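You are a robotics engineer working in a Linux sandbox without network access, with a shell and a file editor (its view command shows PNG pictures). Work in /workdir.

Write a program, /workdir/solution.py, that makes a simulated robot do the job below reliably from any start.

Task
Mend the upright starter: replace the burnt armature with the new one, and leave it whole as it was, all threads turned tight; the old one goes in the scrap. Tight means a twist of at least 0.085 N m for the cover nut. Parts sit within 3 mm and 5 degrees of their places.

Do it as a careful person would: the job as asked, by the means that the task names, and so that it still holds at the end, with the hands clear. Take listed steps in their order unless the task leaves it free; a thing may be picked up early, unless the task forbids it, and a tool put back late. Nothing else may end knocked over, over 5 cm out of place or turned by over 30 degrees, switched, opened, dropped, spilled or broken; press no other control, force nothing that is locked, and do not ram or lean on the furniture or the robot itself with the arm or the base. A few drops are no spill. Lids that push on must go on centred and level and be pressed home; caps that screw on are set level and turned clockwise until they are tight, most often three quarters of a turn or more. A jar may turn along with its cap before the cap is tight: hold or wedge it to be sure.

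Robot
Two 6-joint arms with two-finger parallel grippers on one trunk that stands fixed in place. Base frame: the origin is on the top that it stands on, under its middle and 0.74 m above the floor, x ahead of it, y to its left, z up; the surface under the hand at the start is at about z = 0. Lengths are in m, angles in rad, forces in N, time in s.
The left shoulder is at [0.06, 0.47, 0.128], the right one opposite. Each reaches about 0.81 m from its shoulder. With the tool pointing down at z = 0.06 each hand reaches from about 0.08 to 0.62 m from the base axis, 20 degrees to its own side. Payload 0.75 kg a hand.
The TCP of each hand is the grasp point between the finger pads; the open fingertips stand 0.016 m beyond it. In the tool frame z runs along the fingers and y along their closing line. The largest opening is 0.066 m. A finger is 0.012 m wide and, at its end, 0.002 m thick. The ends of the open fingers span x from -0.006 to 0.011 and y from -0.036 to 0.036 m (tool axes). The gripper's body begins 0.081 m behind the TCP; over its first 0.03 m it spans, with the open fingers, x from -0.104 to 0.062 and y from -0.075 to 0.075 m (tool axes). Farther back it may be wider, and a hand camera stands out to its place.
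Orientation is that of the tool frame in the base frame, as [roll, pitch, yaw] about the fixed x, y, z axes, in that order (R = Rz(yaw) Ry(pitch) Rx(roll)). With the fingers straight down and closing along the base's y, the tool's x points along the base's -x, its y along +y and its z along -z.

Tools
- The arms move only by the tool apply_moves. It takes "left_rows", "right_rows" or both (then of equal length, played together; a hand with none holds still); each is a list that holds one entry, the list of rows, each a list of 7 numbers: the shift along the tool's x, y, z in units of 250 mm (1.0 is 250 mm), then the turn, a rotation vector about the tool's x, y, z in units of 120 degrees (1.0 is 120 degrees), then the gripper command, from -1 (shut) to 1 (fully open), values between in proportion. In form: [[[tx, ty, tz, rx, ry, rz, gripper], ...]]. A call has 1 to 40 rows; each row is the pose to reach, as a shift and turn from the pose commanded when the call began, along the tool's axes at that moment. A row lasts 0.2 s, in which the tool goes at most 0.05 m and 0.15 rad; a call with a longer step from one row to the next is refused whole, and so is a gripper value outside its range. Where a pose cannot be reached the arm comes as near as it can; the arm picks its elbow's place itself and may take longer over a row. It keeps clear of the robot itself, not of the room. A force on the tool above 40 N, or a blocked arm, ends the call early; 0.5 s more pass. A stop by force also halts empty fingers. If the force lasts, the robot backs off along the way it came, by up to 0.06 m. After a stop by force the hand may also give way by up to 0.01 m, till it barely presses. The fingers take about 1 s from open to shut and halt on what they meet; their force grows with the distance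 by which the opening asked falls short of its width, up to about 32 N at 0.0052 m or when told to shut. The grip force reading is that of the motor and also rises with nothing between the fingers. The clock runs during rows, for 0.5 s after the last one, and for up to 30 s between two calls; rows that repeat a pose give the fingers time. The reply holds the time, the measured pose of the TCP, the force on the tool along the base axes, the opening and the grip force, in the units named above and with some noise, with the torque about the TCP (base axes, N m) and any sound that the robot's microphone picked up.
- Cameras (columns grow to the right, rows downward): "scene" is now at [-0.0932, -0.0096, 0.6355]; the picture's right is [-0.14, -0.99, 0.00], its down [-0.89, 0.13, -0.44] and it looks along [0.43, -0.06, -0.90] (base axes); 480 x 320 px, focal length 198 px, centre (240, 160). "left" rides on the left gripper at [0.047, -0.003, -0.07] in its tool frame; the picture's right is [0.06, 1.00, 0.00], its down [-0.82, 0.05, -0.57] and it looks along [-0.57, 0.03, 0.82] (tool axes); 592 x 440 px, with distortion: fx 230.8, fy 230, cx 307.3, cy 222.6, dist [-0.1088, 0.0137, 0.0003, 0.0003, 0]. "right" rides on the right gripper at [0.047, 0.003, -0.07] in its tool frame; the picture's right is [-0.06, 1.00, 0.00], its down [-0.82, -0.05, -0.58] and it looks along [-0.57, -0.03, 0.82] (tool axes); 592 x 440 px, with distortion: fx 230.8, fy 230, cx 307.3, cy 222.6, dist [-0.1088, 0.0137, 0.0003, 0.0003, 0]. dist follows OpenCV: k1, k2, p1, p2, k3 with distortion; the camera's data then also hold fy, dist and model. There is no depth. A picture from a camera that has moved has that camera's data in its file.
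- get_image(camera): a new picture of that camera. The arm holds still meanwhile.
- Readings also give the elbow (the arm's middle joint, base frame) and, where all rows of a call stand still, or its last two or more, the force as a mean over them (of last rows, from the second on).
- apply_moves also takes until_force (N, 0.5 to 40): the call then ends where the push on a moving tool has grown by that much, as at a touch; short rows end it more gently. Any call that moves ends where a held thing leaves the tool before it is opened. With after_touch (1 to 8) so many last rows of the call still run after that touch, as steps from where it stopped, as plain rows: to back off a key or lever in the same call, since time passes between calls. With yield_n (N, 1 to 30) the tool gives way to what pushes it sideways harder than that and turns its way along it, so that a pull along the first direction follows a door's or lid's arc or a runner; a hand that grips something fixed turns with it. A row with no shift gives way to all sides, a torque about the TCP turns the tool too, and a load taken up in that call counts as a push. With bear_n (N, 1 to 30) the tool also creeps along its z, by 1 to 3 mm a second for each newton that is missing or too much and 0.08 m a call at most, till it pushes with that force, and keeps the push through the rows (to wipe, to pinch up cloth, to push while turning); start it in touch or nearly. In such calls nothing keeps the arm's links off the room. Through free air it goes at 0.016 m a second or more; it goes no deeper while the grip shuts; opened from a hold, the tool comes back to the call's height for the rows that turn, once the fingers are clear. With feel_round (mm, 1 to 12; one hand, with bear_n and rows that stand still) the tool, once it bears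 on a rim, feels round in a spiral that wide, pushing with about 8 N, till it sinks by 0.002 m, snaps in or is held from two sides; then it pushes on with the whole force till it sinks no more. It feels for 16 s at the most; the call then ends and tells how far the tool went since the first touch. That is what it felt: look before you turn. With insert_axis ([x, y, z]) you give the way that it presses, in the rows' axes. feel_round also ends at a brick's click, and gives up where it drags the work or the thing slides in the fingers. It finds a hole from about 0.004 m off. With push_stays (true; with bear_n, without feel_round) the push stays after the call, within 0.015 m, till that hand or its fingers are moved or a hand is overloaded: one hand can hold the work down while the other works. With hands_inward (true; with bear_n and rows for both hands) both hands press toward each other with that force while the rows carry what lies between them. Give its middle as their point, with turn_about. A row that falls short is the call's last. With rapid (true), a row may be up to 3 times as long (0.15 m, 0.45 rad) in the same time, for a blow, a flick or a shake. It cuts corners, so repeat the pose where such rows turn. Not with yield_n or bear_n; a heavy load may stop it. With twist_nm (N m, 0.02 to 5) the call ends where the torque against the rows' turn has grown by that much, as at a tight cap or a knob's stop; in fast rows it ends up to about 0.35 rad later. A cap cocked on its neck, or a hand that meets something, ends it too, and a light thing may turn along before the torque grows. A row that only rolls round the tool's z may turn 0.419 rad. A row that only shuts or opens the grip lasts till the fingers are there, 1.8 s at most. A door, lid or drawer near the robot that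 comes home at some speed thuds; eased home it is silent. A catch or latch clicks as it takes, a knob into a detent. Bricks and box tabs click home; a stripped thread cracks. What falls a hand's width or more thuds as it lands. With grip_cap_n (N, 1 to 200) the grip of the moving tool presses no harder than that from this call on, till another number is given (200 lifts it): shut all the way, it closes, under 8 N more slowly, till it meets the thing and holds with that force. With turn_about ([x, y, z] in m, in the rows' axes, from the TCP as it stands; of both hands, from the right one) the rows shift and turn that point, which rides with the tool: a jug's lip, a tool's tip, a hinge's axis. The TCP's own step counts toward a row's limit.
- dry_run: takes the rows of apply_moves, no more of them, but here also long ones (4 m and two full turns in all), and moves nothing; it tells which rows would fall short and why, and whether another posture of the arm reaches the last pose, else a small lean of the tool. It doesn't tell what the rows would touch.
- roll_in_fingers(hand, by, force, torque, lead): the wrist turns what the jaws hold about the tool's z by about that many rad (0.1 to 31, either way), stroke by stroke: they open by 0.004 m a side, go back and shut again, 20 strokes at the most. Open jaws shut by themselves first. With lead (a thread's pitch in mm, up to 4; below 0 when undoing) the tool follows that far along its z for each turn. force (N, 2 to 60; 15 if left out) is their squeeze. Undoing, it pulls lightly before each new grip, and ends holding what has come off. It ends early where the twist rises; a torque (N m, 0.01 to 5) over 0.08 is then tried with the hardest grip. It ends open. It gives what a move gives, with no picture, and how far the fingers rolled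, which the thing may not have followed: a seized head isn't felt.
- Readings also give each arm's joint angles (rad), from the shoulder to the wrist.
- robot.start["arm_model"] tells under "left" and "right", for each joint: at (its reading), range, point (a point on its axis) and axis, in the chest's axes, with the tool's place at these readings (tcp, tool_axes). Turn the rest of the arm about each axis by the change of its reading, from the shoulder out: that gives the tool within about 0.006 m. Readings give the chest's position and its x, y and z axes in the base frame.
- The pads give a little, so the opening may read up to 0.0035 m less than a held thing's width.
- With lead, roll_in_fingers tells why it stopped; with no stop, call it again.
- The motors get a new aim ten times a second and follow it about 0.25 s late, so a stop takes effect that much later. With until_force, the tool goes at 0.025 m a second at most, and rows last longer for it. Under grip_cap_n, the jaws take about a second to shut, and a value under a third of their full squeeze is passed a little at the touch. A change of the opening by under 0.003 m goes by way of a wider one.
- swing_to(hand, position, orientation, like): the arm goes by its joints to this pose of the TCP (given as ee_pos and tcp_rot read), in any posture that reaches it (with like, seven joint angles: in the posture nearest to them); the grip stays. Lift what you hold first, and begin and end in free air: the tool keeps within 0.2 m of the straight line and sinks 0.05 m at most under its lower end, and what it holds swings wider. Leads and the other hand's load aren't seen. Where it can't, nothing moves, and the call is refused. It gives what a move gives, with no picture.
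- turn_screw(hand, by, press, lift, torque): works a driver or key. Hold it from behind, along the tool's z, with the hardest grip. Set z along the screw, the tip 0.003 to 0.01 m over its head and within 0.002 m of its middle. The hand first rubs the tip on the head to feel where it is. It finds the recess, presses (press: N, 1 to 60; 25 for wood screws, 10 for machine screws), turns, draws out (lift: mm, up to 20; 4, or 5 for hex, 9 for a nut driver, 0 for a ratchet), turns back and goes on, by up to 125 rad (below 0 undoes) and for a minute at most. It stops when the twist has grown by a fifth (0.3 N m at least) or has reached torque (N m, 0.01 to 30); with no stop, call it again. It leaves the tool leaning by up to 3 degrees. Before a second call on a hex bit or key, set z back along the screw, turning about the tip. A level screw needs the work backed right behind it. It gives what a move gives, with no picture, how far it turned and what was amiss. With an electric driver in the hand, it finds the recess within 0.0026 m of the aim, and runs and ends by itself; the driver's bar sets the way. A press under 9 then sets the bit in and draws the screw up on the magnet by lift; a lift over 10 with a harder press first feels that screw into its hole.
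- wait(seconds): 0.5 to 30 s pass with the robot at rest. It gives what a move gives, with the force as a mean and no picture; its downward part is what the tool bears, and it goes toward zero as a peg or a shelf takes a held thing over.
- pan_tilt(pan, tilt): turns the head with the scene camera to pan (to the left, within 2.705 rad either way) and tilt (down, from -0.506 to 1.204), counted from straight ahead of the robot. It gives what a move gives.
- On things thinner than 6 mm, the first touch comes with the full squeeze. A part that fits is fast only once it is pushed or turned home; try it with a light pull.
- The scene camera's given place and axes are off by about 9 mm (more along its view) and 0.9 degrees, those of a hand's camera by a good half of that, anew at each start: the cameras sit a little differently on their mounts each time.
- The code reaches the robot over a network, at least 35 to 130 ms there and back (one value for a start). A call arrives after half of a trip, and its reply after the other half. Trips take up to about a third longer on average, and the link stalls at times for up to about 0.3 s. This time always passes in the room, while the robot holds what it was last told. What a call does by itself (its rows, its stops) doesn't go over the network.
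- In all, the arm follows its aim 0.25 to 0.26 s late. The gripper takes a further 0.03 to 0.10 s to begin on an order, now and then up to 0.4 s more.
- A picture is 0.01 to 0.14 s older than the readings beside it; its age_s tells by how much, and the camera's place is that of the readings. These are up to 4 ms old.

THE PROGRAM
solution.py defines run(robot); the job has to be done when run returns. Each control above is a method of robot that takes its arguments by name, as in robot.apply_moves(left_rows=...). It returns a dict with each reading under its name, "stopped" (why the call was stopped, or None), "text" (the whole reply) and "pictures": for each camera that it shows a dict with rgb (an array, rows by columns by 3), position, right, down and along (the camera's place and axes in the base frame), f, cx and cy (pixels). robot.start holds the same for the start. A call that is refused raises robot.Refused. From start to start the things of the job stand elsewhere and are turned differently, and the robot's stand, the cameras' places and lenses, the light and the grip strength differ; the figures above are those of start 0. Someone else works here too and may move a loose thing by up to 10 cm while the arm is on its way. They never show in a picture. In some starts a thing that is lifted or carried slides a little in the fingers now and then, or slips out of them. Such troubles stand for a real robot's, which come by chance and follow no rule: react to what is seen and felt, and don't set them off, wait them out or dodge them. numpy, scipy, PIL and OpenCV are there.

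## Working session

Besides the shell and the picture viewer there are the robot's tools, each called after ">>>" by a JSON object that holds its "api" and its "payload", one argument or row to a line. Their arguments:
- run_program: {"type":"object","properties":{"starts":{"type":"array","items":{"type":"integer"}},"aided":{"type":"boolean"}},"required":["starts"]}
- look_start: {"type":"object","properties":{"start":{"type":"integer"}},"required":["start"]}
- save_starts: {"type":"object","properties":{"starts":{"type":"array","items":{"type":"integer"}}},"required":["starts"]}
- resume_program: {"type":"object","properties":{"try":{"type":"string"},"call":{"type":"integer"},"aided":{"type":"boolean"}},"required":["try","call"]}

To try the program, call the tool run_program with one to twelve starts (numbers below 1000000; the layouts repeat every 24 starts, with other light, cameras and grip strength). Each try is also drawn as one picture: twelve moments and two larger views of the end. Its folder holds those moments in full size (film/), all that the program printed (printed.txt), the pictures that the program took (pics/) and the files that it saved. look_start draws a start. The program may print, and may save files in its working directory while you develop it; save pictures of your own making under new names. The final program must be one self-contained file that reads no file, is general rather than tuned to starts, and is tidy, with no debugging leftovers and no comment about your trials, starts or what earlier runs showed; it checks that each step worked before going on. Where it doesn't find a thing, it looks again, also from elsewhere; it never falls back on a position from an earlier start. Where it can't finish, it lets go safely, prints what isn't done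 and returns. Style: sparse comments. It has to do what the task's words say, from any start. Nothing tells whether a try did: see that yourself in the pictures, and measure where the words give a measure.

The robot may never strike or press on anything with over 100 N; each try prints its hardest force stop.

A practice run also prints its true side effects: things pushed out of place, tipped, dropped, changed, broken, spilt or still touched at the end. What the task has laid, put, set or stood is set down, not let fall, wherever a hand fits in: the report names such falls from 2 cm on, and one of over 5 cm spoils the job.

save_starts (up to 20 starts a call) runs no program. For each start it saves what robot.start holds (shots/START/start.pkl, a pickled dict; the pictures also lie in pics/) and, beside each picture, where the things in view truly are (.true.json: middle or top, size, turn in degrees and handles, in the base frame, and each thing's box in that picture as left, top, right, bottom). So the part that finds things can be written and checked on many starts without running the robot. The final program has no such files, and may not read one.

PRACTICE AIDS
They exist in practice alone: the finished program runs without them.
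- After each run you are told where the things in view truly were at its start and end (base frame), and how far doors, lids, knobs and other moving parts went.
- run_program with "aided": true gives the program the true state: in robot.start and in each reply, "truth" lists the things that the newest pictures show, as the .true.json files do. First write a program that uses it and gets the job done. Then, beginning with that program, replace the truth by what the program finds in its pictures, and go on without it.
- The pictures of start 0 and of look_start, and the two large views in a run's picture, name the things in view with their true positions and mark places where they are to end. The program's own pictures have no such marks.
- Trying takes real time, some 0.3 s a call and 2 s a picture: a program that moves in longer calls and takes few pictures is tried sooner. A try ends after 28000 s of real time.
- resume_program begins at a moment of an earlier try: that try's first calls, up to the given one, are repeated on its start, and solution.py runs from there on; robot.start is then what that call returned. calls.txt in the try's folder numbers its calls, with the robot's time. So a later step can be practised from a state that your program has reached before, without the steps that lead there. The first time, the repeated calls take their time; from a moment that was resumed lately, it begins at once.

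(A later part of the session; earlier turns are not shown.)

```bash
cd /workdir; ls; ls src; wc -l src/*.py; cat src/mk.sh
```

```text
__pycache__
pics
runs
shots
solution.py
src
start0
tmp
tools
a_base.py
b_shape.py
c_view.py
d_arm.py
dev.py
e10.py
e7.py
e8.py
e9.py
e_room.py
f_job.py
g_job.py
mk.sh
moved.py
old
st.py
state.py
t12.py
t13.py
t14.py
t15.py
t16.py
t17.py
t18.py
t19.py
t20.py
t4.py
t7.py
t9.py
tl.py
util.py
   102 src/a_base.py
   246 src/b_shape.py
   218 src/c_view.py
   295 src/d_arm.py
    65 src/dev.py
    20 src/e10.py
    25 src/e7.py
     9 src/e8.py
    29 src/e9.py
   118 src/e_room.py
   206 src/f_job.py
   417 src/g_job.py
    12 src/moved.py
     4 src/st.py
     1 src/state.py
    18 src/t12.py
    42 src/t13.py
    17 src/t14.py
     5 src/t15.py
     7 src/t16.py
    12 src/t17.py
     7 src/t18.py
     4 src/t19.py
     7 src/t20.py
    22 src/t4.py
    17 src/t7.py
    29 src/t9.py
    32 src/tl.py
    25 src/util.py
  2011 total
#!/bin/bash
cd /workdir/src; cat a_base.py b_shape.py c_view.py d_arm.py e_room.py f_job.py $(ls g_job.py 2>/dev/null) dev.py "$@" > ../solution.py; python -m py_compile ../solution.py
```

```bash
cd /workdir/src; cat a_base.py b_shape.py
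```

```text
"""Replace the burnt armature of the upright starter.

Poses are 4x4 matrices in the base frame; shapes are drawn in millimetres.
"""
from itertools import islice, product

import cv2
import numpy as np
from scipy.linalg import block_diag
from scipy.spatial.transform import Rotation

MM = 0.001
DEG = np.pi / 180
X, Y, Z = np.eye(3)
DOWN = np.diag([-1.0, 1.0, -1.0])


class Trouble(Exception):
    """A step did not work."""


# ---------------------------------------------------------------- geometry

def rot(v):
    return cv2.Rodrigues(np.array(v, float))[0]


def rotvec(R):
    return Rotation.from_matrix(R).as_rotvec()


def pose(t=(0, 0, 0), R=np.eye(3)):
    T = np.eye(4)
    T[:3, :3], T[:3, 3] = R, t
    return T


def inv(T):
    return pose(-T[:3, :3].T @ T[:3, 3], T[:3, :3].T)


def apply(T, points):
    return np.asarray(points) @ T[:3, :3].T + T[:3, 3]


def nudge(T, d):
    """T shifted by d[:3] and turned about its origin by d[3:], in the outer frame."""
    return pose(T[:3, 3] + d[:3], rot(d[3:]) @ T[:3, :3])


def gap(A, B):
    """The nudge that takes A to B."""
    return np.r_[B[:3, 3] - A[:3, 3], rotvec(B[:3, :3] @ A[:3, :3].T)]


def raised(T, height):
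    return pose(height * Z) @ T


def spin(angle):
    return pose(R=rot(angle * Z))


def heading(v):
    return np.arctan2(v[1], v[0])


def wrap(angle, period=2 * np.pi):
    return (angle + period / 2) % period - period / 2


def norm(v):
    return np.linalg.norm(v, axis=-1)


def root(covariance):
    values, vectors = np.linalg.eigh(covariance)
    return vectors * np.sqrt(np.maximum(values, 1e-14))


def spread(shift, turn):
    """Covariance of a nudge from its standard deviations."""
    return np.diag(np.r_[np.ones(3) * shift, np.ones(3) * turn] ** 2)


def turned(covariance, R):
    B = block_diag(R, R)
    return B @ covariance @ B.T


def pivoted(covariance, lever):
    """Covariance of a nudge about a point, as seen at another that lies lever from it."""
    B = np.eye(6)
    B[:3, 3:] = np.cross(np.eye(3), lever).T
    return B @ covariance @ B.T


def flat(T):
    """The nearest pose that stands level on the table."""
    return pose(T[:3, 3] * [1, 1, 0]) @ spin(heading(T[:3, 0]))


# ---------------------------------------------------------------- shapes

class Shape:
    """Convex solids that hide things, edges to be matched and patches of colour."""

    def __init__(self, *parts):
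        self.solids, self.edges, self.sides, self.patches = [], [], [], []
        for shape, T in parts:
            R, t = T[:3, :3], T[:3, 3]
            self.solids += [(N @ R.T, d + N @ R.T @ t) for N, d in shape.solids]
            self.edges += [(apply(T, P), D @ R.T) for P, D in shape.edges]
            self.sides += [(apply(T, P), R @ axis, r) for P, axis, r in shape.sides]
            self.patches += [(apply(T, P), colour, w) for P, colour, w in shape.patches]

    def ring(self, r, z, x=0, y=0):
        n = int(12 + 1.8 * r)
        a = (np.arange(n) + 0.5) * 2 * np.pi / n
        radial = np.c_[np.cos(a), np.sin(a), 0 * a]
        self.edges.append(((r * radial + [x, y, z]) * MM, np.cross(Z, radial)))

    def line(self, a, b, pitch=6):
        a, b = np.array(a, float), np.array(b, float)
        n = max(2, int(norm(b - a) / pitch))
        t = np.arange(1, n + 1)[:, None] / (n + 1)
        self.edges.append(((a + t * (b - a)) * MM, np.tile((b - a) / norm(b - a), (n, 1))))

    def cylinder(self, r, z0, z1, x=0, y=0, r1=None, edges="bts", pitch=4):
        """edges: which of the bottom rim, top rim and sides show."""
        r1 = r if r1 is None else r1
        a = np.arange(20) * np.pi / 10
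        N = np.c_[np.cos(a), np.sin(a), np.full(20, (r - r1) / (z1 - z0))]
        d = np.r_[N @ [x, y, z0] + 0.985 * r - 0.15, z1 - 0.2, -z0 - 0.2]
        self.solids.append((np.vstack([N, Z, -Z]), d * MM))
        if "b" in edges:
            self.ring(r, z0, x, y)
        if "t" in edges:
            self.ring(r1, z1, x, y)
        if "s" in edges:
            self.flanks(r, z0, z1, x, y, pitch)

    def flanks(self, r, z0, z1, x=0, y=0, pitch=4):
        z = np.linspace(z0, z1, max(2, int((z1 - z0) / pitch)) + 2)[1:-1]
        self.sides.append((np.c_[0 * z + x, 0 * z + y, z] * MM, Z, r * MM))

    def prism(self, corners, z0, z1, edges="bts", pitch=6):
        corners = np.array(corners, float)
        following = np.roll(corners, -1, 0)
        N = np.cross(np.c_[following - corners, np.zeros(len(corners))], Z)
        N /= norm(N)[:, None]
        d = np.r_[(N[:, :2] * corners).sum(1), z1, -z0] - 0.2
        self.solids.append((np.vstack([N, Z, -Z]), d * MM))
        for a, b in zip(corners, following):
            for key, ends in (("b", ([*a, z0], [*b, z0])), ("t", ([*a, z1], [*b, z1])),
                              ("s", ([*a, z0], [*a, z1]))):
                if key in edges:
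                    self.line(*ends, pitch)

    def box(self, xs, ys, z0, z1, **options):
        (x0, x1), (y0, y1) = sorted(xs), sorted(ys)
        self.prism([(x0, y0), (x1, y0), (x1, y1), (x0, y1)], z0, z1, **options)

    def patch(self, colour, points, weight=1.0):
        self.patches.append((np.array(points, float).reshape(-1, 3) * MM, colour, weight))

    def points(self):
        return np.vstack([part[0] for part in self.edges + self.sides])

    def size(self):
        return norm(self.points()).max()

    def outline(self, eye):
        """Points on all edges, with their directions, for an eye at this place."""
        edges = list(self.edges)
        for P, axis, r in self.sides:
            out = eye - P[0]
            out = out - axis * (out @ axis)
            cos = min(r / norm(out), 1)
            out /= norm(out)
            for sign in (-1, 1):
                radial = cos * out + sign * np.sqrt(1 - cos * cos) * np.cross(axis, out)
                edges.append((P + r * radial, np.tile(axis, (len(P), 1))))
        return np.vstack([e[0] for e in edges]), np.vstack([e[1] for e in edges])

    def hides(self, eye, points):
        hidden = np.zeros(len(points), bool)
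        rays = points - eye
        for N, d in self.solids:
            rate = rays @ N.T
            t = (d - N @ eye) / np.where(abs(rate) < 1e-12, 1e-12, rate)
            hidden |= np.where(rate < 0, t, 0).max(1) < np.where(rate >= 0, t, 1).min(1).clip(max=1)
        return hidden


def lattice(xs, ys, zs):
    return np.stack(np.meshgrid(xs, ys, zs), -1).reshape(-1, 3)


def circle(r, z, n=12, x=0):
    a = np.arange(n) * 2 * np.pi / n
    return np.c_[x + r * np.cos(a), r * np.sin(a), np.full(n, z)]


STUD_X, STUD_TOP = 35, 157
PLATE_Z, COVER_Z, NUT_Z, ARMATURE_Z = 114, 117, 145, 28


def housing_shape():
    s = Shape()
    s.box((-75, 75), (-58, 58), 0, 10.5, edges="bt")
    s.cylinder(26, 35, 57.5, edges="bs")
    s.cylinder(26, 57.5, PLATE_Z)
    for k in (-1, 1):
        s.cylinder(2.4, 56, STUD_TOP, x=k * STUD_X, edges="s", pitch=5)
        s.box((-9.7, 9.7), (k * 20, k * 50), 34, 44)
        s.box((-11.3, 11.3), (k * 29, k * 52), 10.5, 34)
        s.box((k * 20, k * 41.6), (-6.4, 6.4), 46, 56)
    grid = lattice(np.arange(-98, 99, 7), np.arange(-80.5, 81, 7), 10.6)
    inside = (abs(grid[:, 0]) < 75) & (abs(grid[:, 1]) < 58)
    s.patch("blue", grid[inside], 0.3)
    s.patch("blue", grid[~inside], -0.3)
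    return s


def plate_shape():
    s = Shape()
    s.cylinder(26, 0, 3, edges="bt")
    s.ring(12.5, 3)
    for k in (-1, 1):
        s.box((-5, 5), (k * 13, k * 21.4), 3, 12, edges="t", pitch=2.5)
        s.cylinder(6.8, 0, 3, x=k * STUD_X, edges="bt")
        s.box((k * 24, k * 31), (-4.9, 4.9), 0, 3, edges="t")
    s.patch("maroon", lattice([-18, 18], [-11, 0, 11], 1.5), 1)
    s.patch("maroon", lattice([-28, 28, -35, 35], 0, 1.5), 0.7)
    s.patch("maroon", lattice([-26, 0, 26], [-33, 33], 1.5), -1)
    return s


def cover_shape():
    s = Shape()
    s.cylinder(26, 0, 26)
    s.cylinder(26, 26, 28, r1=24, edges="t")
    s.cylinder(9, 28, 32.5)
    s.cylinder(9, 32.5, 34, r1=7.5, edges="t")
    for k in (-1, 1):
        s.cylinder(7, 20, 28, x=k * STUD_X)
        s.box((k * 24, k * 31), (-5.5, 5.5), 20, 28, edges="bt")
    s.patch("grey", circle(18, 20, 10), 0.6)
    s.patch("grey", lattice([-29, 29, -38, 38], 0, 24), 0.6)
    s.patch("grey", lattice([-30, 0, 30], [-38, 38], 20), -0.6)
    return s


def nut_shape():
    s = Shape()
    s.cylinder(7, 0, 1.3, edges="b")
    s.cylinder(5.8, 1.3, 14, edges="ts", pitch=2.5)
    s.ring(2.7, 14)
    s.patch("brass", np.vstack([circle(4.2, 13, 8), circle(3.5, 5, 4)]), 1.5)
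    s.patch("brass", circle(14, 7, 8), -1)
    return s


def armature_shape(new):
    s = Shape()
    s.cylinder(4.8, 0.3, 12.4, pitch=3)
    s.cylinder(4.6, 12.4, 34, edges="s")
    s.cylinder(12, 34, 43, r1=17, edges="")
    s.cylinder(17.6, 43, 75.6, edges="bt")
    s.flanks(18.3, 43, 75.6, pitch=2.5)
    s.cylinder(16.8, 75.6, 81, r1=16, edges="")
    s.cylinder(16, 81, 84.2, r1=12, edges="")
    s.cylinder(10.9, 84.7, 100.5, pitch=2.5)
    s.cylinder(10.9, 100.5, 102, r1=9.4, edges="t")
    s.cylinder(4, 102, 112.7, pitch=2)
    s.patch("grey", lattice(0, 0, [5, 11, 17, 23, 29, 108]), 0.7)
    s.patch("grey", lattice(0, [-19, 19], [5, 15, 25]), -0.5)
    s.patch("grey", lattice(0, [-30, 30], [45, 60, 75]), -0.5)
    if new:
        s.patch("grey", lattice([0, -7], [-7, 7], [50, 60, 70]), 0.5)
        s.patch("copper", lattice([0, -5], [-5, 5], [81, 87, 93, 99]), 0.8)
        s.patch("copper", lattice(-5, [-8, 0, 8], 39), 0.4)
    else:
        s.patch("dark", lattice([0, -7], [-9, 9], [42, 52, 62, 72]), 0.5)
        s.patch("dark", lattice(0, [-4, 4], [82, 90, 98]), 0.5)
    return s


def block_shape():
    s = Shape()
    s.box((-62, 62), (-22, 22), 4, 40, edges="t", pitch=4)
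    s.box((-62, 62), (-36, 36), 0, 4, edges="t", pitch=4)
    for k in (-1, 1):
        s.ring(5.5, 40, k * 32)
    s.patch("pale", lattice([-55, -45, -18, -6, 6, 18, 45, 55], [-15, 0, 15], 40), 1)
    s.patch("pale", lattice(np.arange(-54, 55, 12), [-60, 60], 20), -0.5)
    s.patch("pale", lattice([-78, 78], [-15, 0, 15], 20), -0.5)
    return s


def tray_shape():
    s = Shape()
    s.box((-80, 80), (-55, 55), 0, 4, edges="")
    for k in (-1, 1):
        s.box((-80, 80), (k * 51, k * 55), 0, 35, edges="")
        s.box((k * 76, k * 80), (-55, 55), 0, 35, edges="")
        s.line((-72, k * 55, 35), (72, k * 55, 35), 4)
        s.line((k * 80, -47, 35), (k * 80, 47, 35), 4)
    grid = lattice(np.arange(-104, 105, 16), np.arange(-77, 78, 14), 30)
    inside = (abs(grid[:, 0]) < 80) & (abs(grid[:, 1]) < 55)
    s.patch("red", grid[inside], 0.5)
    s.patch("red", grid[~inside], -0.5)
    return s


def leaflet_shape():
    """Its foot is the y axis, and it leans back toward x."""
    s = Shape()
    face, back = np.array([-265, 0, 134]) / 297, np.array([265, 0, 59]) / 271.5
    s.solids.append((np.array([face, back, Y, -Y, -Z, Z]), np.array([0, 188.4, 210, 210, 0, 265]) * MM))
    corners = np.array([(1, -210, 2), (1, 210, 2), (135, 210, 267), (135, -210, 267)]) + face
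    for a, b in zip(corners, np.roll(corners, -1, 0)):
        s.line(a, b, 12)
    y, up = lattice(np.arange(-234, 235, 26), np.arange(-39, 200, 26), 0)[:, :2].T
    grid, inside = np.c_[up.clip(0) * 0.45 + up.clip(max=0), y, up.clip(0) * 0.89], (abs(y) < 210) & (up > 0)
    s.patch("white", grid[inside], 0.4)
    s.patch("table", grid[~inside & (up < 80)], 0.6)
    return s


def finger_shape(opening):
    s = Shape()
    for k in (-1, 1):
        def at(x, y, z):
            return x, k * (y + opening / 2 / MM), z
        s.line(at(-3.4, 0.45, 11), at(-22.8, 5.9, -42), 3.5)
        s.line(at(7, 0, 16.65), at(-1.5, -0.15, 16.35), 1.5)
        s.line(at(9.4, 1.4, 13.8), at(14.4, 11.8, -10.6), 2.5)
    return s


HOUSING, PLATE, COVER, NUT = housing_shape(), plate_shape(), cover_shape(), nut_shape()
NEW, BURNT = armature_shape(new=True), armature_shape(new=False)
BLOCK, TRAY, LEAFLET = block_shape(), tray_shape(), leaflet_shape()
UPRIGHT, LYING = np.eye(4), pose((-0.057, 0, 0.0183), rot(90 * DEG * Y))
```

```bash
cd /workdir/src; cat c_view.py
```

```text
# ---------------------------------------------------------------- pictures

class Picture:
    def __init__(self, data):
        self.rgb = np.ascontiguousarray(data["rgb"])
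        self.size = np.array(self.rgb.shape[1::-1])
        self.f = np.array([data["f"], data.get("fy", data["f"])])
        self.centre = np.array([data["cx"], data["cy"]])
        self.dist = np.array(data.get("dist", np.zeros(5)), float)
        u, _, v = np.linalg.svd(np.array([data["right"], data["down"], data["along"]]).T)
        self.camera = pose(data["position"], u @ v)
        r, g, b = self.rgb.astype(np.float32).transpose(2, 0, 1)
        self.tones = cv2.GaussianBlur(np.dstack([0.3 * r + 0.59 * g + 0.11 * b, b - r, g - (r + b) / 2]), (0, 0), 0.6)
        self.blocked = np.zeros(self.rgb.shape[:2], np.uint8)
        self.blockers = Shape()
        self.maps = {}

    def project(self, P):
        depth = np.maximum(P[..., 2], 1e-3)
        x, y = (P[..., 0] / depth).clip(-2.5, 2.5), (P[..., 1] / depth).clip(-2.5, 2.5)
        k1, k2, p1, p2, k3 = self.dist
        r = x * x + y * y
        d = 1 + r * (k1 + r * (k2 + r * k3))
        return np.stack([x * d + 2 * p1 * x * y + p2 * (r + 2 * x * x),
                         y * d + p1 * (r + 2 * y * y) + 2 * p2 * x * y], -1) * self.f + self.centre

    def block_fingers(self, mount, opening):
        hull = np.array([(-3, -0.6, 17.5), (10, -0.6, 17.5), (-3, 3, 17.5), (10, 3, 17.5), (-25, 5.5, -45),
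                         (-25, 25, -45), (15.5, 13.5, -12), (21, 26, -45), (21, 5.5, -45)]) * MM
        for k in (-1, 1):
            ends = apply(inv(mount), (hull + opening / 2 * Y) * [1, k, 1])
            cv2.fillConvexPoly(self.blocked, cv2.convexHull(self.project(ends).astype(np.int32)), 1)
        self.blocked = cv2.dilate(self.blocked, np.ones((7, 7), np.uint8))

    def shows(self, P):
        uv = self.project(P)
        u, v = uv.clip(0, self.size - 1).round().astype(int).T
        inside = ((uv > 4) & (uv < self.size - 5)).all(1) & (P[:, 2] > 0.02)
        return inside & (self.blocked[v, u] == 0) & ~self.blockers.hides(np.zeros(3), P)

    def contour(self, shape, T):
        """Visible edge points of a shape at T (camera frame), their pixels and normals."""
        eye = inv(T)[:3, 3]
        P, D = shape.outline(eye)
        Q = apply(T, P)
        uv = self.project(Q)
        along = self.project(apply(T, P + 1e-4 * D)) - uv
        length = norm(along)
        ok = self.shows(Q) & (length * Q[:, 2] > 0.25e-4 * self.f[0])
        ok[ok] = ~shape.hides(eye, P[ok])
        return Q[ok], uv[ok], along[ok, ::-1] * [1, -1] / length[ok, None]

    def slopes(self, P, origin, normals):
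        """Pixels along the normals per unit of nudge about origin."""
        uv = self.project(P)
        g = np.stack([((self.project(P + 1e-5 * e) - uv) * normals).sum(1) for e in (X, Y, Z)], 1) / 1e-5
        return np.c_[g, np.cross(P - origin, g)]

    def ridges(self, uv, normals, reach):
        """Offsets and strengths of the edges that cross each normal."""
        s = np.arange(-reach - 1, reach + 1.01, 0.5)
        profile = 0
        for k in (-1, 0, 1):
            at = (uv + k * normals[:, ::-1] * [-1, 1])[:, None] + s[:, None] * normals[:, None]
            profile = profile + cv2.remap(self.tones, at.astype(np.float32), None, cv2.INTER_CUBIC,
                                          borderMode=cv2.BORDER_REPLICATE) / 3
        m = norm(profile[:, 2:] - profile[:, :-2])
        a, b, c = m[:, :-2], m[:, 1:-1], m[:, 2:]
        peak = (b >= c) & (b > a)
        offset = s[2:-2] + 0.25 * (a - c) / np.minimum(a - 2 * b + c, -1e-6) * peak
        return offset, peak * ((b - 2.5) / 10).clip(0, 2) ** 0.7

    def colour(self, name):
        """How far each pixel is of this colour, from -1 to 1. The table sets the white balance."""
        if "tint" not in self.maps:
            r, g, b = np.log(cv2.GaussianBlur(self.rgb, (0, 0), 0.8).astype(np.float32) + 8).transpose(2, 0, 1)
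            tint = np.dstack([r - g, g - b, g])
            wood = (abs(r - b - 0.6) < 0.3) & (abs(r - g - 0.72 * (g - b)) < 0.15) & (g > 4)
            table = np.median(tint[wood], axis=0) if wood.mean() > 0.03 else np.float32([0.23, 0.33, 4.7])
            self.maps["tint"] = tint - table
        if name not in self.maps:
            u, v, light = self.maps["tint"].transpose(2, 0, 1)
            least = np.minimum
            value = {"blue": lambda: -0.75 - u - v,
                     "grey": lambda: 0.37 - abs(u + v + 0.47),
                     "white": lambda: least(-0.25 - u - v, light - 0.1),
                     "pale": lambda: least(0.25 - abs(u + v), light - 0.2),
                     "dark": lambda: least(0.37 - abs(u + v + 0.47), -0.15 - light),
                     "red": lambda: u - v - 0.55,
                     "maroon": lambda: least(u - v - 0.22, 0.8 - u + v),
                     "copper": lambda: least(u + v - 0.12, 0.35 - abs(u - v - 0.08)),
                     "brass": lambda: least(v - 0.27, 0.32 - u),
                     "table": lambda: least(0.17 - np.hypot(u, v), 0.55 - abs(light + 0.2))}[name]()
            self.maps[name] = (5 * value).clip(-1, 1) * (1 - self.blocked)
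        return self.maps[name]

    def plain(self):
        """Where there is nothing but table."""
        slope = np.hypot(*(norm(cv2.Sobel(self.tones, cv2.CV_32F, *d, scale=1 / 8)) for d in ((1, 0), (0, 1))))
        return np.float32((self.colour("table") > -0.4) & (slope < 0.065 * (self.tones[..., 0] + 10)))

    def sample(self, image, P):
        uv = self.project(P).astype(np.float32)
        rows = uv.reshape(-1, *uv.shape[-2:])
        return np.vstack([cv2.remap(image, rows[i:i + 30000], None, cv2.INTER_LINEAR)
                          for i in range(0, len(rows), 30000)]).reshape(uv.shape[:-1])

    def colours(self, shape, T):
        """The patches of a shape at T that show: points, colour map and weight."""
        eye, found = inv(T)[:3, 3], []
        for P, colour, weight in shape.patches:
            nearer = P + 0.02 * (eye - P) / norm(eye - P)[:, None]
            P = apply(T, P[~shape.hides(eye, nearer)])
            P = P[~self.blockers.hides(np.zeros(3), P)]
            if len(P):
                found.append((P, self.colour(colour), weight))
        return found

    def likeness(self, shape, T):
        """How well the colours fit, from -1 to 1."""
        terms = [(self.sample(image, P[self.shows(P)]), w) for P, image, w in self.colours(shape, T) if self.shows(P).any()]
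        return sum(w * v.sum() for v, w in terms) / max(sum(abs(w) * len(v) for v, w in terms), 1)

    def edge_maps(self):
        """Edge strength for eight directions of the normal."""
        if "edges" not in self.maps:
            gx, gy = (cv2.Sobel(self.tones, cv2.CV_32F, *d, scale=1 / 8) for d in ((1, 0), (0, 1)))
            m = np.stack([norm(gx * np.cos(a) + gy * np.sin(a)) for a in np.arange(8, dtype=np.float32) * np.pi / 8])
            whole = np.sqrt(m[0] ** 2 + m[4] ** 2) + 1e-3
            self.maps["edges"] = ((m / whole) ** 6 - 0.25) * whole / (whole + 6) * (1 - self.blocked)
        return self.maps["edges"]


def seek(picture, shape, T, covariance, tries=300):
    """Coarse search for a shape near T (camera frame), by edges and colours."""
    L = root(covariance)
    rng = np.random.default_rng(0)
    mean, scatter = np.zeros(6), np.eye(6)
    for _ in range(14):
        here = nudge(T, L @ mean)
        P, _, normals = picture.contour(shape, here)
        if len(P) < 6:
            break
        reach = np.sqrt(np.mean(norm(picture.slopes(P, here[:3, 3], normals) @ L @ root(scatter)) ** 2))
        bins = np.round(heading(normals.T) * 8 / np.pi).astype(int) % 8
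        terms = [(P[bins == k], picture.edge_maps()[k], 2.0) for k in set(bins)]
        terms += picture.colours(shape, here)
        ys = mean + rng.standard_normal((tries, 6)) @ root(scatter).T
        ds = ys @ L.T
        Rs = Rotation.from_rotvec(ds[:, 3:]).as_matrix()
        score = -0.5 * (ys ** 2).sum(1)
        for Q, image, weight in terms:
            if len(Q):
                local = apply(inv(here), Q) @ T[:3, :3].T
                soft = cv2.GaussianBlur(image, (0, 0), float(np.clip(0.3 * reach, 0.6, 6)))
                moved = local @ Rs.transpose(0, 2, 1) + (T[:3, 3] + ds[:, :3])[:, None]
                score += weight * picture.sample(soft, moved).sum(1)
        best = ys[np.argsort(-score)[:tries // 10]]
        mean, scatter = best.mean(0), 1.3 * np.cov(best.T) + 0.15 * scatter
        if reach < 1:
            break
    return nudge(T, L @ mean)


def refine(picture, shape, T, covariance, start=None, widths=(2.5, 1.8, 1.2, 0.8, 0.6)):
    """Fit a shape's edges. Gives pose, covariance and how well they match, from 0 to 1."""
    L = root(covariance)
    y = np.zeros(6) if start is None else np.linalg.solve(L, gap(T, start))
    H, share = np.eye(6), 0.0
    for width in widths:
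        here = nudge(T, L @ y)
        P, uv, normals = picture.contour(shape, here)
        if len(P) < 6:
            return T, covariance, 0.0
        J = picture.slopes(P, here[:3, 3], normals) @ L
        offset, strength = picture.ridges(uv, normals, np.ceil(2.5 * width + 1))
        y0 = y
        for _ in range(4):
            miss = offset - (J @ (y - y0))[:, None]
            p = strength * np.exp(-0.5 * (miss / width) ** 2)
            total = p.sum(1) + 0.25
            weight = p.sum(1) / total / max(width, 0.9) ** 2
            H = np.eye(6) + J.T @ (weight[:, None] * J)
            y = y + np.linalg.solve(H, J.T @ ((p * miss).sum(1) / total / max(width, 0.9) ** 2) - y)
        share = np.mean((strength.clip(0, 1) * np.exp(-0.5 * (miss / 0.6) ** 2)).max(1))
    return nudge(T, L @ y), L @ np.linalg.inv(H) @ L.T, share


def match(picture, shape, T, covariance, wide=True):
    """Fit a shape near T, all in the base frame. Gives its pose and how well the edges match."""
    view = inv(picture.camera)
    T, covariance = view @ T, turned(covariance, view[:3, :3])
    found, _, share = refine(picture, shape, T, covariance, seek(picture, shape, T, covariance) if wide else None)
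    return picture.camera @ found, share


def hunt(picture, shape, rests, places, slack, yaws=np.arange(24) * 15 * DEG, tries=4):
    """Search places on the table for a shape in any of its rests. Gives a score, the pose and the rest."""
    view, guesses = inv(picture.camera), []
    for rest in rests:
        for yaw in yaws:
            T, score = spin(yaw) @ rest, 0
            for P, colour, weight in shape.patches:
                every = len(P) // 40 + 1
                Q = apply(view, places)[:, None] + apply(T, P[::every]) @ view[:3, :3].T
                score = score + every * weight * picture.sample(picture.colour(colour), Q).sum(1)
            guesses += [(score[i], pose(places[i]) @ T, rest) for i in np.argsort(-score)[:3]]
    guesses.sort(key=lambda guess: -guess[0])
    best = (-1, None, None)
    for _ in range(tries):
        if guesses:
            _, T, rest = guesses[0]
            guesses = [g for g in guesses if norm(gap(T, g[1]) * [50, 50, 50, 2, 2, 2]) > 1]
            T, share = match(picture, shape, T, spread([0.006, 0.006, slack], [0.5 * DEG, 0.5 * DEG, 10 * DEG]))
            best = max(best, ((share + picture.likeness(shape, view @ T)) / 2, T, rest), key=lambda b: b[0])
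    return best
```

```bash
cd /workdir/src; cat d_arm.py e_room.py
```

```text
# ---------------------------------------------------------------- arms

LOW = np.array([-3.054, -1.815, 0.45, -3.054, 0.2, -3.054]) + 0.04
HIGH = np.array([3.054, 1.221, 3.106, 3.054, 2.199, 3.054]) - 0.04
UPPER, FORE, HAND = np.array([0.05955, 0, 0.3]), 0.3, 0.19974
OPEN, TIP = 0.066, 0.016
SAG = np.array([0, 0.0044, 0.0048, 0.02, 0.02, 0.02])
PARK = np.array([0.1, -0.3, 1.4, 0, 1.9, 0])
MOUNTS = {"left": pose((0.04725, -0.0028, -0.0701), rot(np.array([-28.10, -26.46, 83.65]) * DEG)),
          "right": pose((0.04725, 0.00285, -0.0701), rot(np.array([-26.87, -28.54, 90.21]) * DEG))}

# What the readings don't tell of an arm, as standard deviations: joint zeros, camera mount,
# shoulder's place, bending under its weight, and what is left at the present posture.
ERRORS = np.r_[[0.9 * DEG] * 3, [3 * DEG] * 3, [5.5 * MM] * 3, [0.6 * DEG] * 3, [3 * MM] * 3,
               0.0004, 0.005, [0.4 * MM] * 3, [0.1 * DEG] * 3]
ZEROS, MOUNT, SHOULDER, BENDING, LOCAL = slice(0, 6), slice(6, 12), slice(12, 15), slice(15, 17), slice(17, 23)


class Belief:
    """Kalman filter over the starter's place and the errors of both arms."""

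    def __init__(self):
        self.x = np.zeros(3 + 2 * len(ERRORS))
        self.P = np.diag(np.r_[1, 1, 1, ERRORS, ERRORS] ** 2)

    def starter(self):
        return pose((self.x[0], self.x[1], 0), rot(self.x[2] * Z))

    def place_starter(self, T, shift, turn):
        self.x[:3] = T[0, 3], T[1, 3], heading(T[:3, 0])
        self.P[:3], self.P[:, :3] = 0, 0
        self.P[:3, :3] = np.diag([shift, shift, turn]) ** 2

    def doubt_starter(self, shift, turn):
        self.P[:3, :3] += np.diag([shift, shift, turn]) ** 2

    def linearise(self, predict, states):
        T = predict()
        H = np.zeros((6, len(self.x)))
        for i in states:
            self.x[i] += 1e-5
            H[:, i] = gap(T, predict()) / 1e-5
            self.x[i] -= 1e-5
        return T, H

    def learn(self, H, prior, innovation, posterior):
        K = self.P @ H.T @ np.linalg.inv(prior)
        self.x += K @ innovation
        self.P -= K @ (prior - posterior) @ K.T


class Arm:
    def __init__(self, job, side):
        self.job, self.side = job, side
        self.sign = -1 if side == "left" else 1
        self.shoulder = np.array([0.06, -0.47 * self.sign, 0.128])
        self.states = 3 + np.arange(len(ERRORS)) + len(ERRORS) * (side == "right")
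        self.q, self.load = None, 0.0
        self.read(job.robot.start)
        self.command = self.chain(self.q)[0]
        self.grip = OPEN
        self.held = self.style = self.hold = None
        # Each joint stops short of its command by bias +- band, after the way it came.
        self.friction = np.array([np.zeros(6), [7, 10, 9, 2.5, 2, 6]]).T * 1e-3
        self.doubt = np.tile(np.diag([4e-3, 2e-3]) ** 2, (6, 1, 1))

    def chain(self, q):
        """Nominal tool pose, Jacobian and the torques of the arm's weight."""
        R, p, up = np.eye(3), self.shoulder, self.sign * Z
        axes, points = np.zeros((2, 6, 3))
        for j, (axis, link) in enumerate(((up, 0 * Z), (Y, UPPER), (Y, FORE * Z), (up, 0 * Z), (Y, 0 * Z), (up, HAND * Z))):
            axes[j], points[j] = R @ axis, p
            R = R @ rot(q[j] * axis)
            p = p + R @ link
        weight = np.zeros(6)
        for mass, at, n in ((0.8, 0.2 * points[1] + 0.8 * points[2], 2), (0.75, 0.45 * points[2] + 0.55 * points[3], 3),
                            (0.85, points[3] + R @ [-0.005, 0, 0.075], 5)):
            lever = at - points[:n]
            weight[:n] += 9.81 * mass * (axes[:n, 1] * lever[:, 0] - axes[:n, 0] * lever[:, 1])
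        return pose(p, R), np.vstack([np.cross(axes, p - points).T, axes.T]), weight

    def nominal_joints(self, T):
        d = T[:3, 3] - HAND * T[:3, 2] - self.shoulder
        upper, slant = norm(UPPER), np.arctan2(UPPER[0], UPPER[2])
        bend = np.arccos(np.clip((d @ d - upper ** 2 - FORE ** 2) / (2 * upper * FORE), -1, 1))
        q2 = np.arctan2(norm(d[:2]), d[2]) - np.arctan2(FORE * np.sin(bend), upper + FORE * np.cos(bend)) - slant
        W = (rot(heading(d) * Z) @ rot((q2 + bend + slant) * Y)).T @ T[:3, :3]
        return np.array([self.sign * heading(d), q2, bend + slant, self.sign * heading(W[:, 2]),
                         np.arccos(W[2, 2].clip(-1, 1)), self.sign * np.arctan2(W[2, 1], -W[2, 0])])

    def tool(self, q=None):
        """Where the tool truly is at these readings."""
        q = self.q if q is None else q
        e = self.job.belief.x[self.states]
        return nudge(pose(e[SHOULDER]) @ self.chain(q + self.unread(q))[0], e[LOCAL])

    def unread(self, q):
        e, (_, J, weight) = self.job.belief.x[self.states], self.chain(q)
        return e[ZEROS] + (e[BENDING] + [0.0004, 0.007]).repeat(3) * (weight - self.load * J[2])

    def mount(self):
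        return nudge(MOUNTS[self.side], self.job.belief.x[self.states[MOUNT]])

    def joints(self, T):
        """The readings at which the tool is truly at T."""
        e = self.job.belief.x[self.states]
        q = self.nominal_joints(pose(-e[SHOULDER]) @ nudge(T, -e[LOCAL]))
        return wrap(q - self.unread(q))

    def reaches(self, *poses, margin=0.0):
        qs = np.array([self.joints(T) for T in poses])
        return (qs > LOW + margin).all() and (qs < HIGH - margin).all() and (abs(np.diff(qs, axis=0)) < 2.5).all()

    def drawn_up(self, q, angle):
        """These readings with the shoulder drawn back, and the tool turned no more than need be."""
        T, U = self.chain(q)[0], self.chain(q - angle * np.eye(6)[1])[0]
        kept = self.nominal_joints(pose(apply(U, -HAND * Z) + HAND * T[:3, 2], T[:3, :3]))
        return (q + wrap(kept - q)).clip(np.minimum(q, LOW), np.maximum(q, HIGH))

    def read(self, reply):
        get = lambda key: np.array(reply[f"{self.side}_{key}"], float)
        q = np.delete(get("joint angles"), 2)
        T, J, _ = self.chain(q)
        told = pose(get("ee_pos"), Rotation.from_euler("xyz", get("tcp_rot")).as_matrix())
        w = np.array([3, 3, 3, 1, 1, 1])
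        A = w[:, None] * J
        q += np.linalg.solve(A.T @ A + np.eye(6), A.T @ (w * gap(T, told)))
        if self.q is not None:
            belief, local = self.job.belief, self.states[LOCAL]
            keep = np.exp(-norm((q - self.q) * [1, 1, 1, 1, 1, 0.3]) / 0.6)
            belief.x[local] *= keep
            belief.P[local] *= keep
            belief.P[:, local] *= keep
            belief.P[local, local] += (1 - keep ** 2) * ERRORS[LOCAL] ** 2
        self.q, self.opening = q, float(get("opening"))
        self.twist = get("torque")[2]

    def bias(self, q):
        _, J, weight = self.chain(q)
        return self.friction[:, 0] - np.array([0, 0.003, 0, 0, 0, 0]) * (weight - 5.5) + self.load * SAG * J[2]

    def sync(self, q=None):
        """Give the arm an absolute command, which later rows count from."""
        q = self.q if q is None else q
        q = q + self.bias(q)
        self.command = self.chain(q)[0]
        self.job.call("swing_to", hand=self.side, position=self.command[:3, 3].tolist(),
                      orientation=Rotation.from_matrix(self.command[:3, :3]).as_euler("xyz").tolist(),
                      like=np.insert(q, 2, 0).tolist())

    def play(self, rows, **options):
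        """Rows are nudges of the commanded pose along the tool's axes. Gives whether a twist ended them."""
        grip = 2 * self.grip / OPEN - 1
        rows = [[*(d[:3] / 0.25).tolist(), *(d[3:] / (120 * DEG)).tolist(), grip] for d in rows]
        stopped = self.job.call("apply_moves", **{f"{self.side}_rows": [rows]}, **options)["stopped"]
        if stopped:
            self.sync()
            if "torque grew" not in stopped:
                raise Trouble(f"the {self.side} arm was {stopped.split(';')[0]}")
        return bool(stopped)

    def send(self, commands):
        """Play commanded joint angles, one to a row."""
        poses = []
        for q in commands:
            last, T = poses[-1] if poses else self.command, self.chain(q)[0]
            d = gap(last, T)
            n = int(max(norm(d[:3]) / 0.049, norm(d[3:]) / 0.147)) + 1
            poses += [nudge(last, d * (i + 1) / n) for i in range(n)]
        while poses:
            rows = []
            for T in poses[:40]:
                d = gap(np.eye(4), inv(self.command) @ T)
                if norm(d[3:]) > 2.05:
                    break
                rows.append(d)
            self.play(rows)
            self.command, poses = poses[len(rows) - 1], poses[len(rows):]

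    def follow(self, path, free=True, relax=True):
        """Take the joints along a path, leading each by its friction."""
        start, at = self.q, self.q.copy()
        way, run = np.zeros(6), np.zeros(6)
        commands = []
        for q in path:
            moving = abs(q - at) > 0.0005
            new = np.where(moving, np.sign(q - at), way)
            run = np.where(new == way, run, 0) + abs(q - at) * moving
            way, at = new, np.where(moving, q, at)
            commands.append(at + self.bias(at) + way * self.friction[:, 1])
        commands += [commands[-1]] * 2 + [at + self.bias(at)] * relax
        self.send(commands)
        self.job.note(self, start, at, way, run, commands[-2], free)
        if free:
            self.adapt(at - self.q, way, run, norm((at - start)[:5]))

    def adapt(self, short, way, run, distance):
        for j in np.flatnonzero(way):
            self.doubt[j] += np.diag([3e-3, 1e-3]) ** 2 * min(distance + 0.03, 1)
            h = np.array([1, way[j]])
            noise = 1e-3 + 2e-3 * min(run[j] / 0.2, 1)
            gain = self.doubt[j] @ h / (h @ self.doubt[j] @ h + noise ** 2)
            self.friction[j] += gain * np.clip(short[j], -0.008, 0.008)
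            self.friction[j, 1] = self.friction[j, 1].clip(0.0005, 0.025)
            self.doubt[j] -= np.outer(gain, h @ self.doubt[j])

    def line(self, A, B, step):
        d = gap(A, B)
        n = int(max(norm(d[:3]) / step, norm(d[3:]) / min(0.12, 10 * step))) + 1
        poses = [nudge(A, d * (i + 1) / n) for i in range(n)]
        if not self.reaches(A, *poses, margin=-0.03):
            raise Trouble(f"the {self.side} arm doesn't reach")
        return [self.joints(T) for T in poses]

    def glide(self, *poses, step=0.01, **options):
        """Move the tool along straight lines."""
        poses = [self.tool(), *poses]
        self.follow([q for A, B in zip(poses, poses[1:]) for q in self.line(A, B, step)], **options)

    def lower(self, depth, step=0.004, lag=0.0065):
        """Go straight down until the tool stalls, or trails by lag. Gives whether it did."""
        top, slack = self.tool(), 0.0015
        for down in np.linspace(0, depth, int(depth / step) + 2)[1:]:
            before = self.tool()[2, 3]
            self.glide(raised(top, -down), step=step / 2.5, free=False, relax=False)
            behind = self.tool()[2, 3] - top[2, 3] + down
            self.job.trace(self, "lower", raised(top, -down))
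            if behind - slack > (0.0022 if before - self.tool()[2, 3] < 0.001 else lag):
                return True
            slack = max(min(slack, behind), -0.0015)
        return False

    def relax(self):
        self.send([self.q + self.bias(self.q)] * 2)

    def arc(self, a, b):
        """Joint angles from a to b, easing in and out."""
        poses = [self.chain(a + (b - a) * t)[0] for t in np.linspace(0, 1, 9)]
        steps = np.array([gap(A, B) for A, B in zip(poses, poses[1:])])
        n = int(8 * max(norm(steps[:, :3]).max() / 0.04, norm(steps[:, 3:]).max() / 0.125)) + 1
        t = np.cumsum([0.3, 0.7] + [1] * (n - 1) + [0.6, 0.25, 0.1])
        return [a + (b - a) * k for k in t / t[-1]]

    def swing(self, *stops):
        stops = [self.q, *stops]
        self.follow([q for a, b in zip(stops, stops[1:]) if norm(b - a) > 1e-4 for q in self.arc(a, b)])

    def settle(self, T, point=(0, 0, TIP), within=0.3 * MM, height=1 * MM, twist=0.5 * DEG):
        """Bring the tool to T, and this point of it within a fine tolerance."""
        goal = apply(T, point)
        for _ in range(8):
            now = self.tool()
            miss, turn = goal - apply(now, point), gap(now, T)[3:]
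            if abs(miss[2]) > height or norm(miss[:2]) > 2.5 * MM or norm(turn[:2]) > 1.2 * DEG or abs(turn[2]) > 3 * DEG:
                self.follow([self.joints(T)])
            elif norm(miss[:2]) > within or abs(turn[2]) > twist:
                J = self.chain(self.q)[1][:, 3:]
                A = np.vstack([(J[:3] + np.cross(J[3:].T, now[:3, :3] @ point).T)[:2], J[5] * 0.05])
                step = np.linalg.solve(A.T @ A + 1e-5 * np.eye(3), A.T @ np.r_[miss[:2], turn[2] * 0.05])
                self.follow([self.q + np.r_[0, 0, 0, step]])
            else:
                return True
        return False

    def roll(self, angle, step=0.4, **options):
        """Turn the last joint alone, clockwise as the tool sees it."""
        calls = int(abs(angle) / step / 38) + 1
        angle /= calls
        n = int(abs(angle) / step) + 1
        for _ in range(calls):
            self.command = self.command @ spin(angle)
            if self.play([np.r_[np.zeros(5), angle * min(i + 1, n) / n] for i in range(n + 1)], **options):
                return True
        return False

    def rolled(self):
        return self.sign * self.q[5]

    def fingers(self, opening, force=200):
        self.grip = float(opening)
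        self.play(np.zeros((2, 6)), grip_cap_n=force)

    def burden(self):
        """Points of the held part, in the tool frame."""
        return apply(self.hold, self.held.shape.points()[::2]) if self.held else np.zeros((0, 3))

    def look(self):
        picture = self.job.picture(self.side)
        picture.camera = self.tool() @ self.mount()
        picture.block_fingers(self.mount(), self.opening)
        if self.held:
            picture.blockers = Shape((self.held.shape, inv(self.mount()) @ self.hold))
        return picture


# ---------------------------------------------------------------- clearance

def hand_points():
    """Points on the left finger when shut, and on the gripper's body."""
    tip = np.array([(-2, 0, 16.5), (9, 0, 16.5), (-2, 2.5, 16.5), (9, 2.5, 16.5)])
    heel = np.array([(-24, 6, -45), (21, 6, -45), (-24, 25, -45), (21, 26, -45)])
    ends = [tip + (heel - tip) * t for t in np.linspace(0, 1, 14) ** 1.3]
    finger = [end[i] + (end[i + 1] - end[i]) * t for end in ends for i in (0, 2) for t in (0, 0.33, 0.67, 1)]
    finger = np.vstack([finger, lattice([-24, -9, 6, 21], [6, 18, 30], [-54, -63, -72, -81])])
    body = [lattice([-30, -15, 0, 15, 30], np.arange(-72, 73, 12), [-84, -112]),
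            lattice([30, 45, 60], [-18, -6, 6, 18], [-61, -76, -91, -112]),
            lattice([-105, -88, -70, -50], [-22, -7, 7, 22], [-96, -116, -137]),
            lattice([-32, 0, 32], [-42, -14, 14, 42], [-135, -160, -185, -210])]
    return finger * MM, np.vstack(body) * MM


FINGER, BODY = hand_points()


class Room:
    """The things that a hand must keep clear of, as (shape, pose, margin)."""

    def __init__(self, things, floor):
        self.floor = floor
        frame = Shape()
        frame.cylinder(60, 0, 30, x=15)
        frame.cylinder(32, 30, 650, x=10)
        things = things + [(frame, np.eye(4), 0.01)]
        for y in (-470, 470):
            foot = Shape()
            foot.cylinder(105, 0, 85)
            foot.cylinder(60, 85, 170)
            things.append((foot, pose(np.array([60, y, 0]) * MM), 0.01))
        self.things = [(Shape((shape, T)).solids, T[:3, 3], shape.size(), margin) for shape, T, margin in things]

    def distance(self, points, radii):
        least = (points[:, 2] - radii).min() - self.floor
        for solids, centre, size, margin in self.things:
            near = norm(points - centre) < size + 0.04 + radii
            if near.any():
                P, r = points[near], radii[near] + margin
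                least = min(least, *(((P @ N.T - d).max(1) - r).min() for N, d in solids))
        return min(least, 0.03)

    def clearance(self, arm, q, opening, load=np.zeros((0, 3))):
        """How much room the arm has at these readings, with points of a load in the tool frame."""
        T, finger = arm.tool(q), FINGER + opening / 2 * Y
        wrist, elbow = apply(T, -HAND * Z), arm.shoulder + rot(arm.sign * q[0] * Z) @ rot(q[1] * Y) @ UPPER
        points = np.vstack([apply(T, np.vstack([finger, finger * [1, -1, 1], load, BODY])), np.linspace(wrist, elbow, 6)])
        return self.distance(points, np.repeat([0, 0.005, 0.045], [2 * len(finger) + len(load), len(BODY), 6]))

    def admits(self, arm, poses, opening, ease=0.0):
        """Whether the tool can pass through these poses; ease up to 1 asks for room to spare."""
        return arm.reaches(*poses, margin=0.01 + 0.12 * max(ease, 0)) and all(
            self.clearance(arm, arm.joints(T), opening) > 0.002 * ease for T in poses)

    def route(self, arm, goal, opening, load):
        """Joint angles to pass on the way to goal, with the arm drawn up as far as needed."""
        room = lambda q: self.clearance(arm, q, opening, load)
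        ends = [(arm.tool(q), room(q)) for q in (arm.q, goal)]
        lifts, best = (0, 0.08, 0.18, 0.3, 0.45, 0.65), (-np.inf, None)
        for a, b in sorted(((a, b) for a in lifts for b in lifts), key=sum):
            stops = [arm.q, arm.drawn_up(arm.q, a), arm.drawn_up(goal, b), goal]
            spare = np.inf
            for q in (q for p in zip(stops, stops[1:]) for q in np.linspace(*p, int(norm(p[1] - p[0]) / 0.025) + 2)):
                T = arm.tool(q)
                needed = min(0.025, *(there + 0.12 * norm(gap(E, T) * [1, 1, 0.3, 0.1, 0.1, 0.1]) for E, there in ends))
                low = apply(T, np.vstack([load, TIP * Z]))[:, 2].min() - min(
                    0.06, *(0.5 * norm(gap(E, T)[:2]) for E, _ in ends))
                spare = min(spare, room(q) - needed + 0.003, low + 0.003)
                if spare < min(best[0], 0):
                    break
            best = max(best, (spare, stops), key=lambda option: option[0])
            if spare >= 0:
                break
        if best[0] < -0.02:
            raise Trouble(f"the {arm.side} arm finds no free way")
        return best[1]


# ---------------------------------------------------------------- grips

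HOVER = 0.035
PAD, SWING = 96.5 * MM * Z, 60 * DEG


class Grip:
    """The ways that a part may sit in the tool, the opening to come with, and the readings when held."""

    def __init__(self, height, depth, tilts, wide, least, most, across=3.4):
        self.wide, self.least, self.most = wide, least, most
        pad = pose(np.array([across * MM, 0, TIP - depth * MM]))
        self.holds = [pad @ inv(pose(height * MM * Z, rot(tilt * DEG * Y) @ DOWN @ rot(flip * np.pi * Z)))
                      for flip, tilt in tilts]

    def holding(self, opening):
        return self.least < opening < self.most

    def swings(self, place):
        return self is COMMUTATOR_GRIP and place[2, 2] < 0.5


LEANS = [(flip, tilt) for tilt in (0, 6, -6, 12, -12, 20, -20) for flip in (0, 1)]
SLANTS = [(flip, -tilt) for tilts in ((30, 38, 22), (46, 14, 54)) for flip in (0, 1) for tilt in tilts]
NUT_GRIP = Grip(7, 3.5, [(0, 0)], 0.022, 0.008, 0.0135, across=0)
COVER_GRIP = Grip(8, 4, LEANS, OPEN, 0.047, 0.054)
PLATE_GRIP = Grip(7.3, 3, LEANS, 0.056, 0.039, 0.044)
COMMUTATOR_GRIP = Grip(PAD[2] / MM, 4.5, SLANTS, 0.0285, 0.0185, 0.024)
CORE_GRIP = Grip(60, 6, [(flip, tilt - 90) for tilt in (0, 15, -15, 30, -30) for flip in (0, 1)], 0.045, 0.033, 0.039)


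def inclined(W, angle):
    """An armature lying at W, with its commutator raised by this angle and its low end resting."""
    along = np.array([W[0, 2], W[1, 2], 0]) / norm(W[:2, 2])
    rise = max(18.3 * np.cos(angle) - 43 * np.sin(angle), 4.8 * np.cos(angle)) - 18.3
    return nudge(W, np.r_[rise * MM * Z, angle * np.cross(along, Z)])
```

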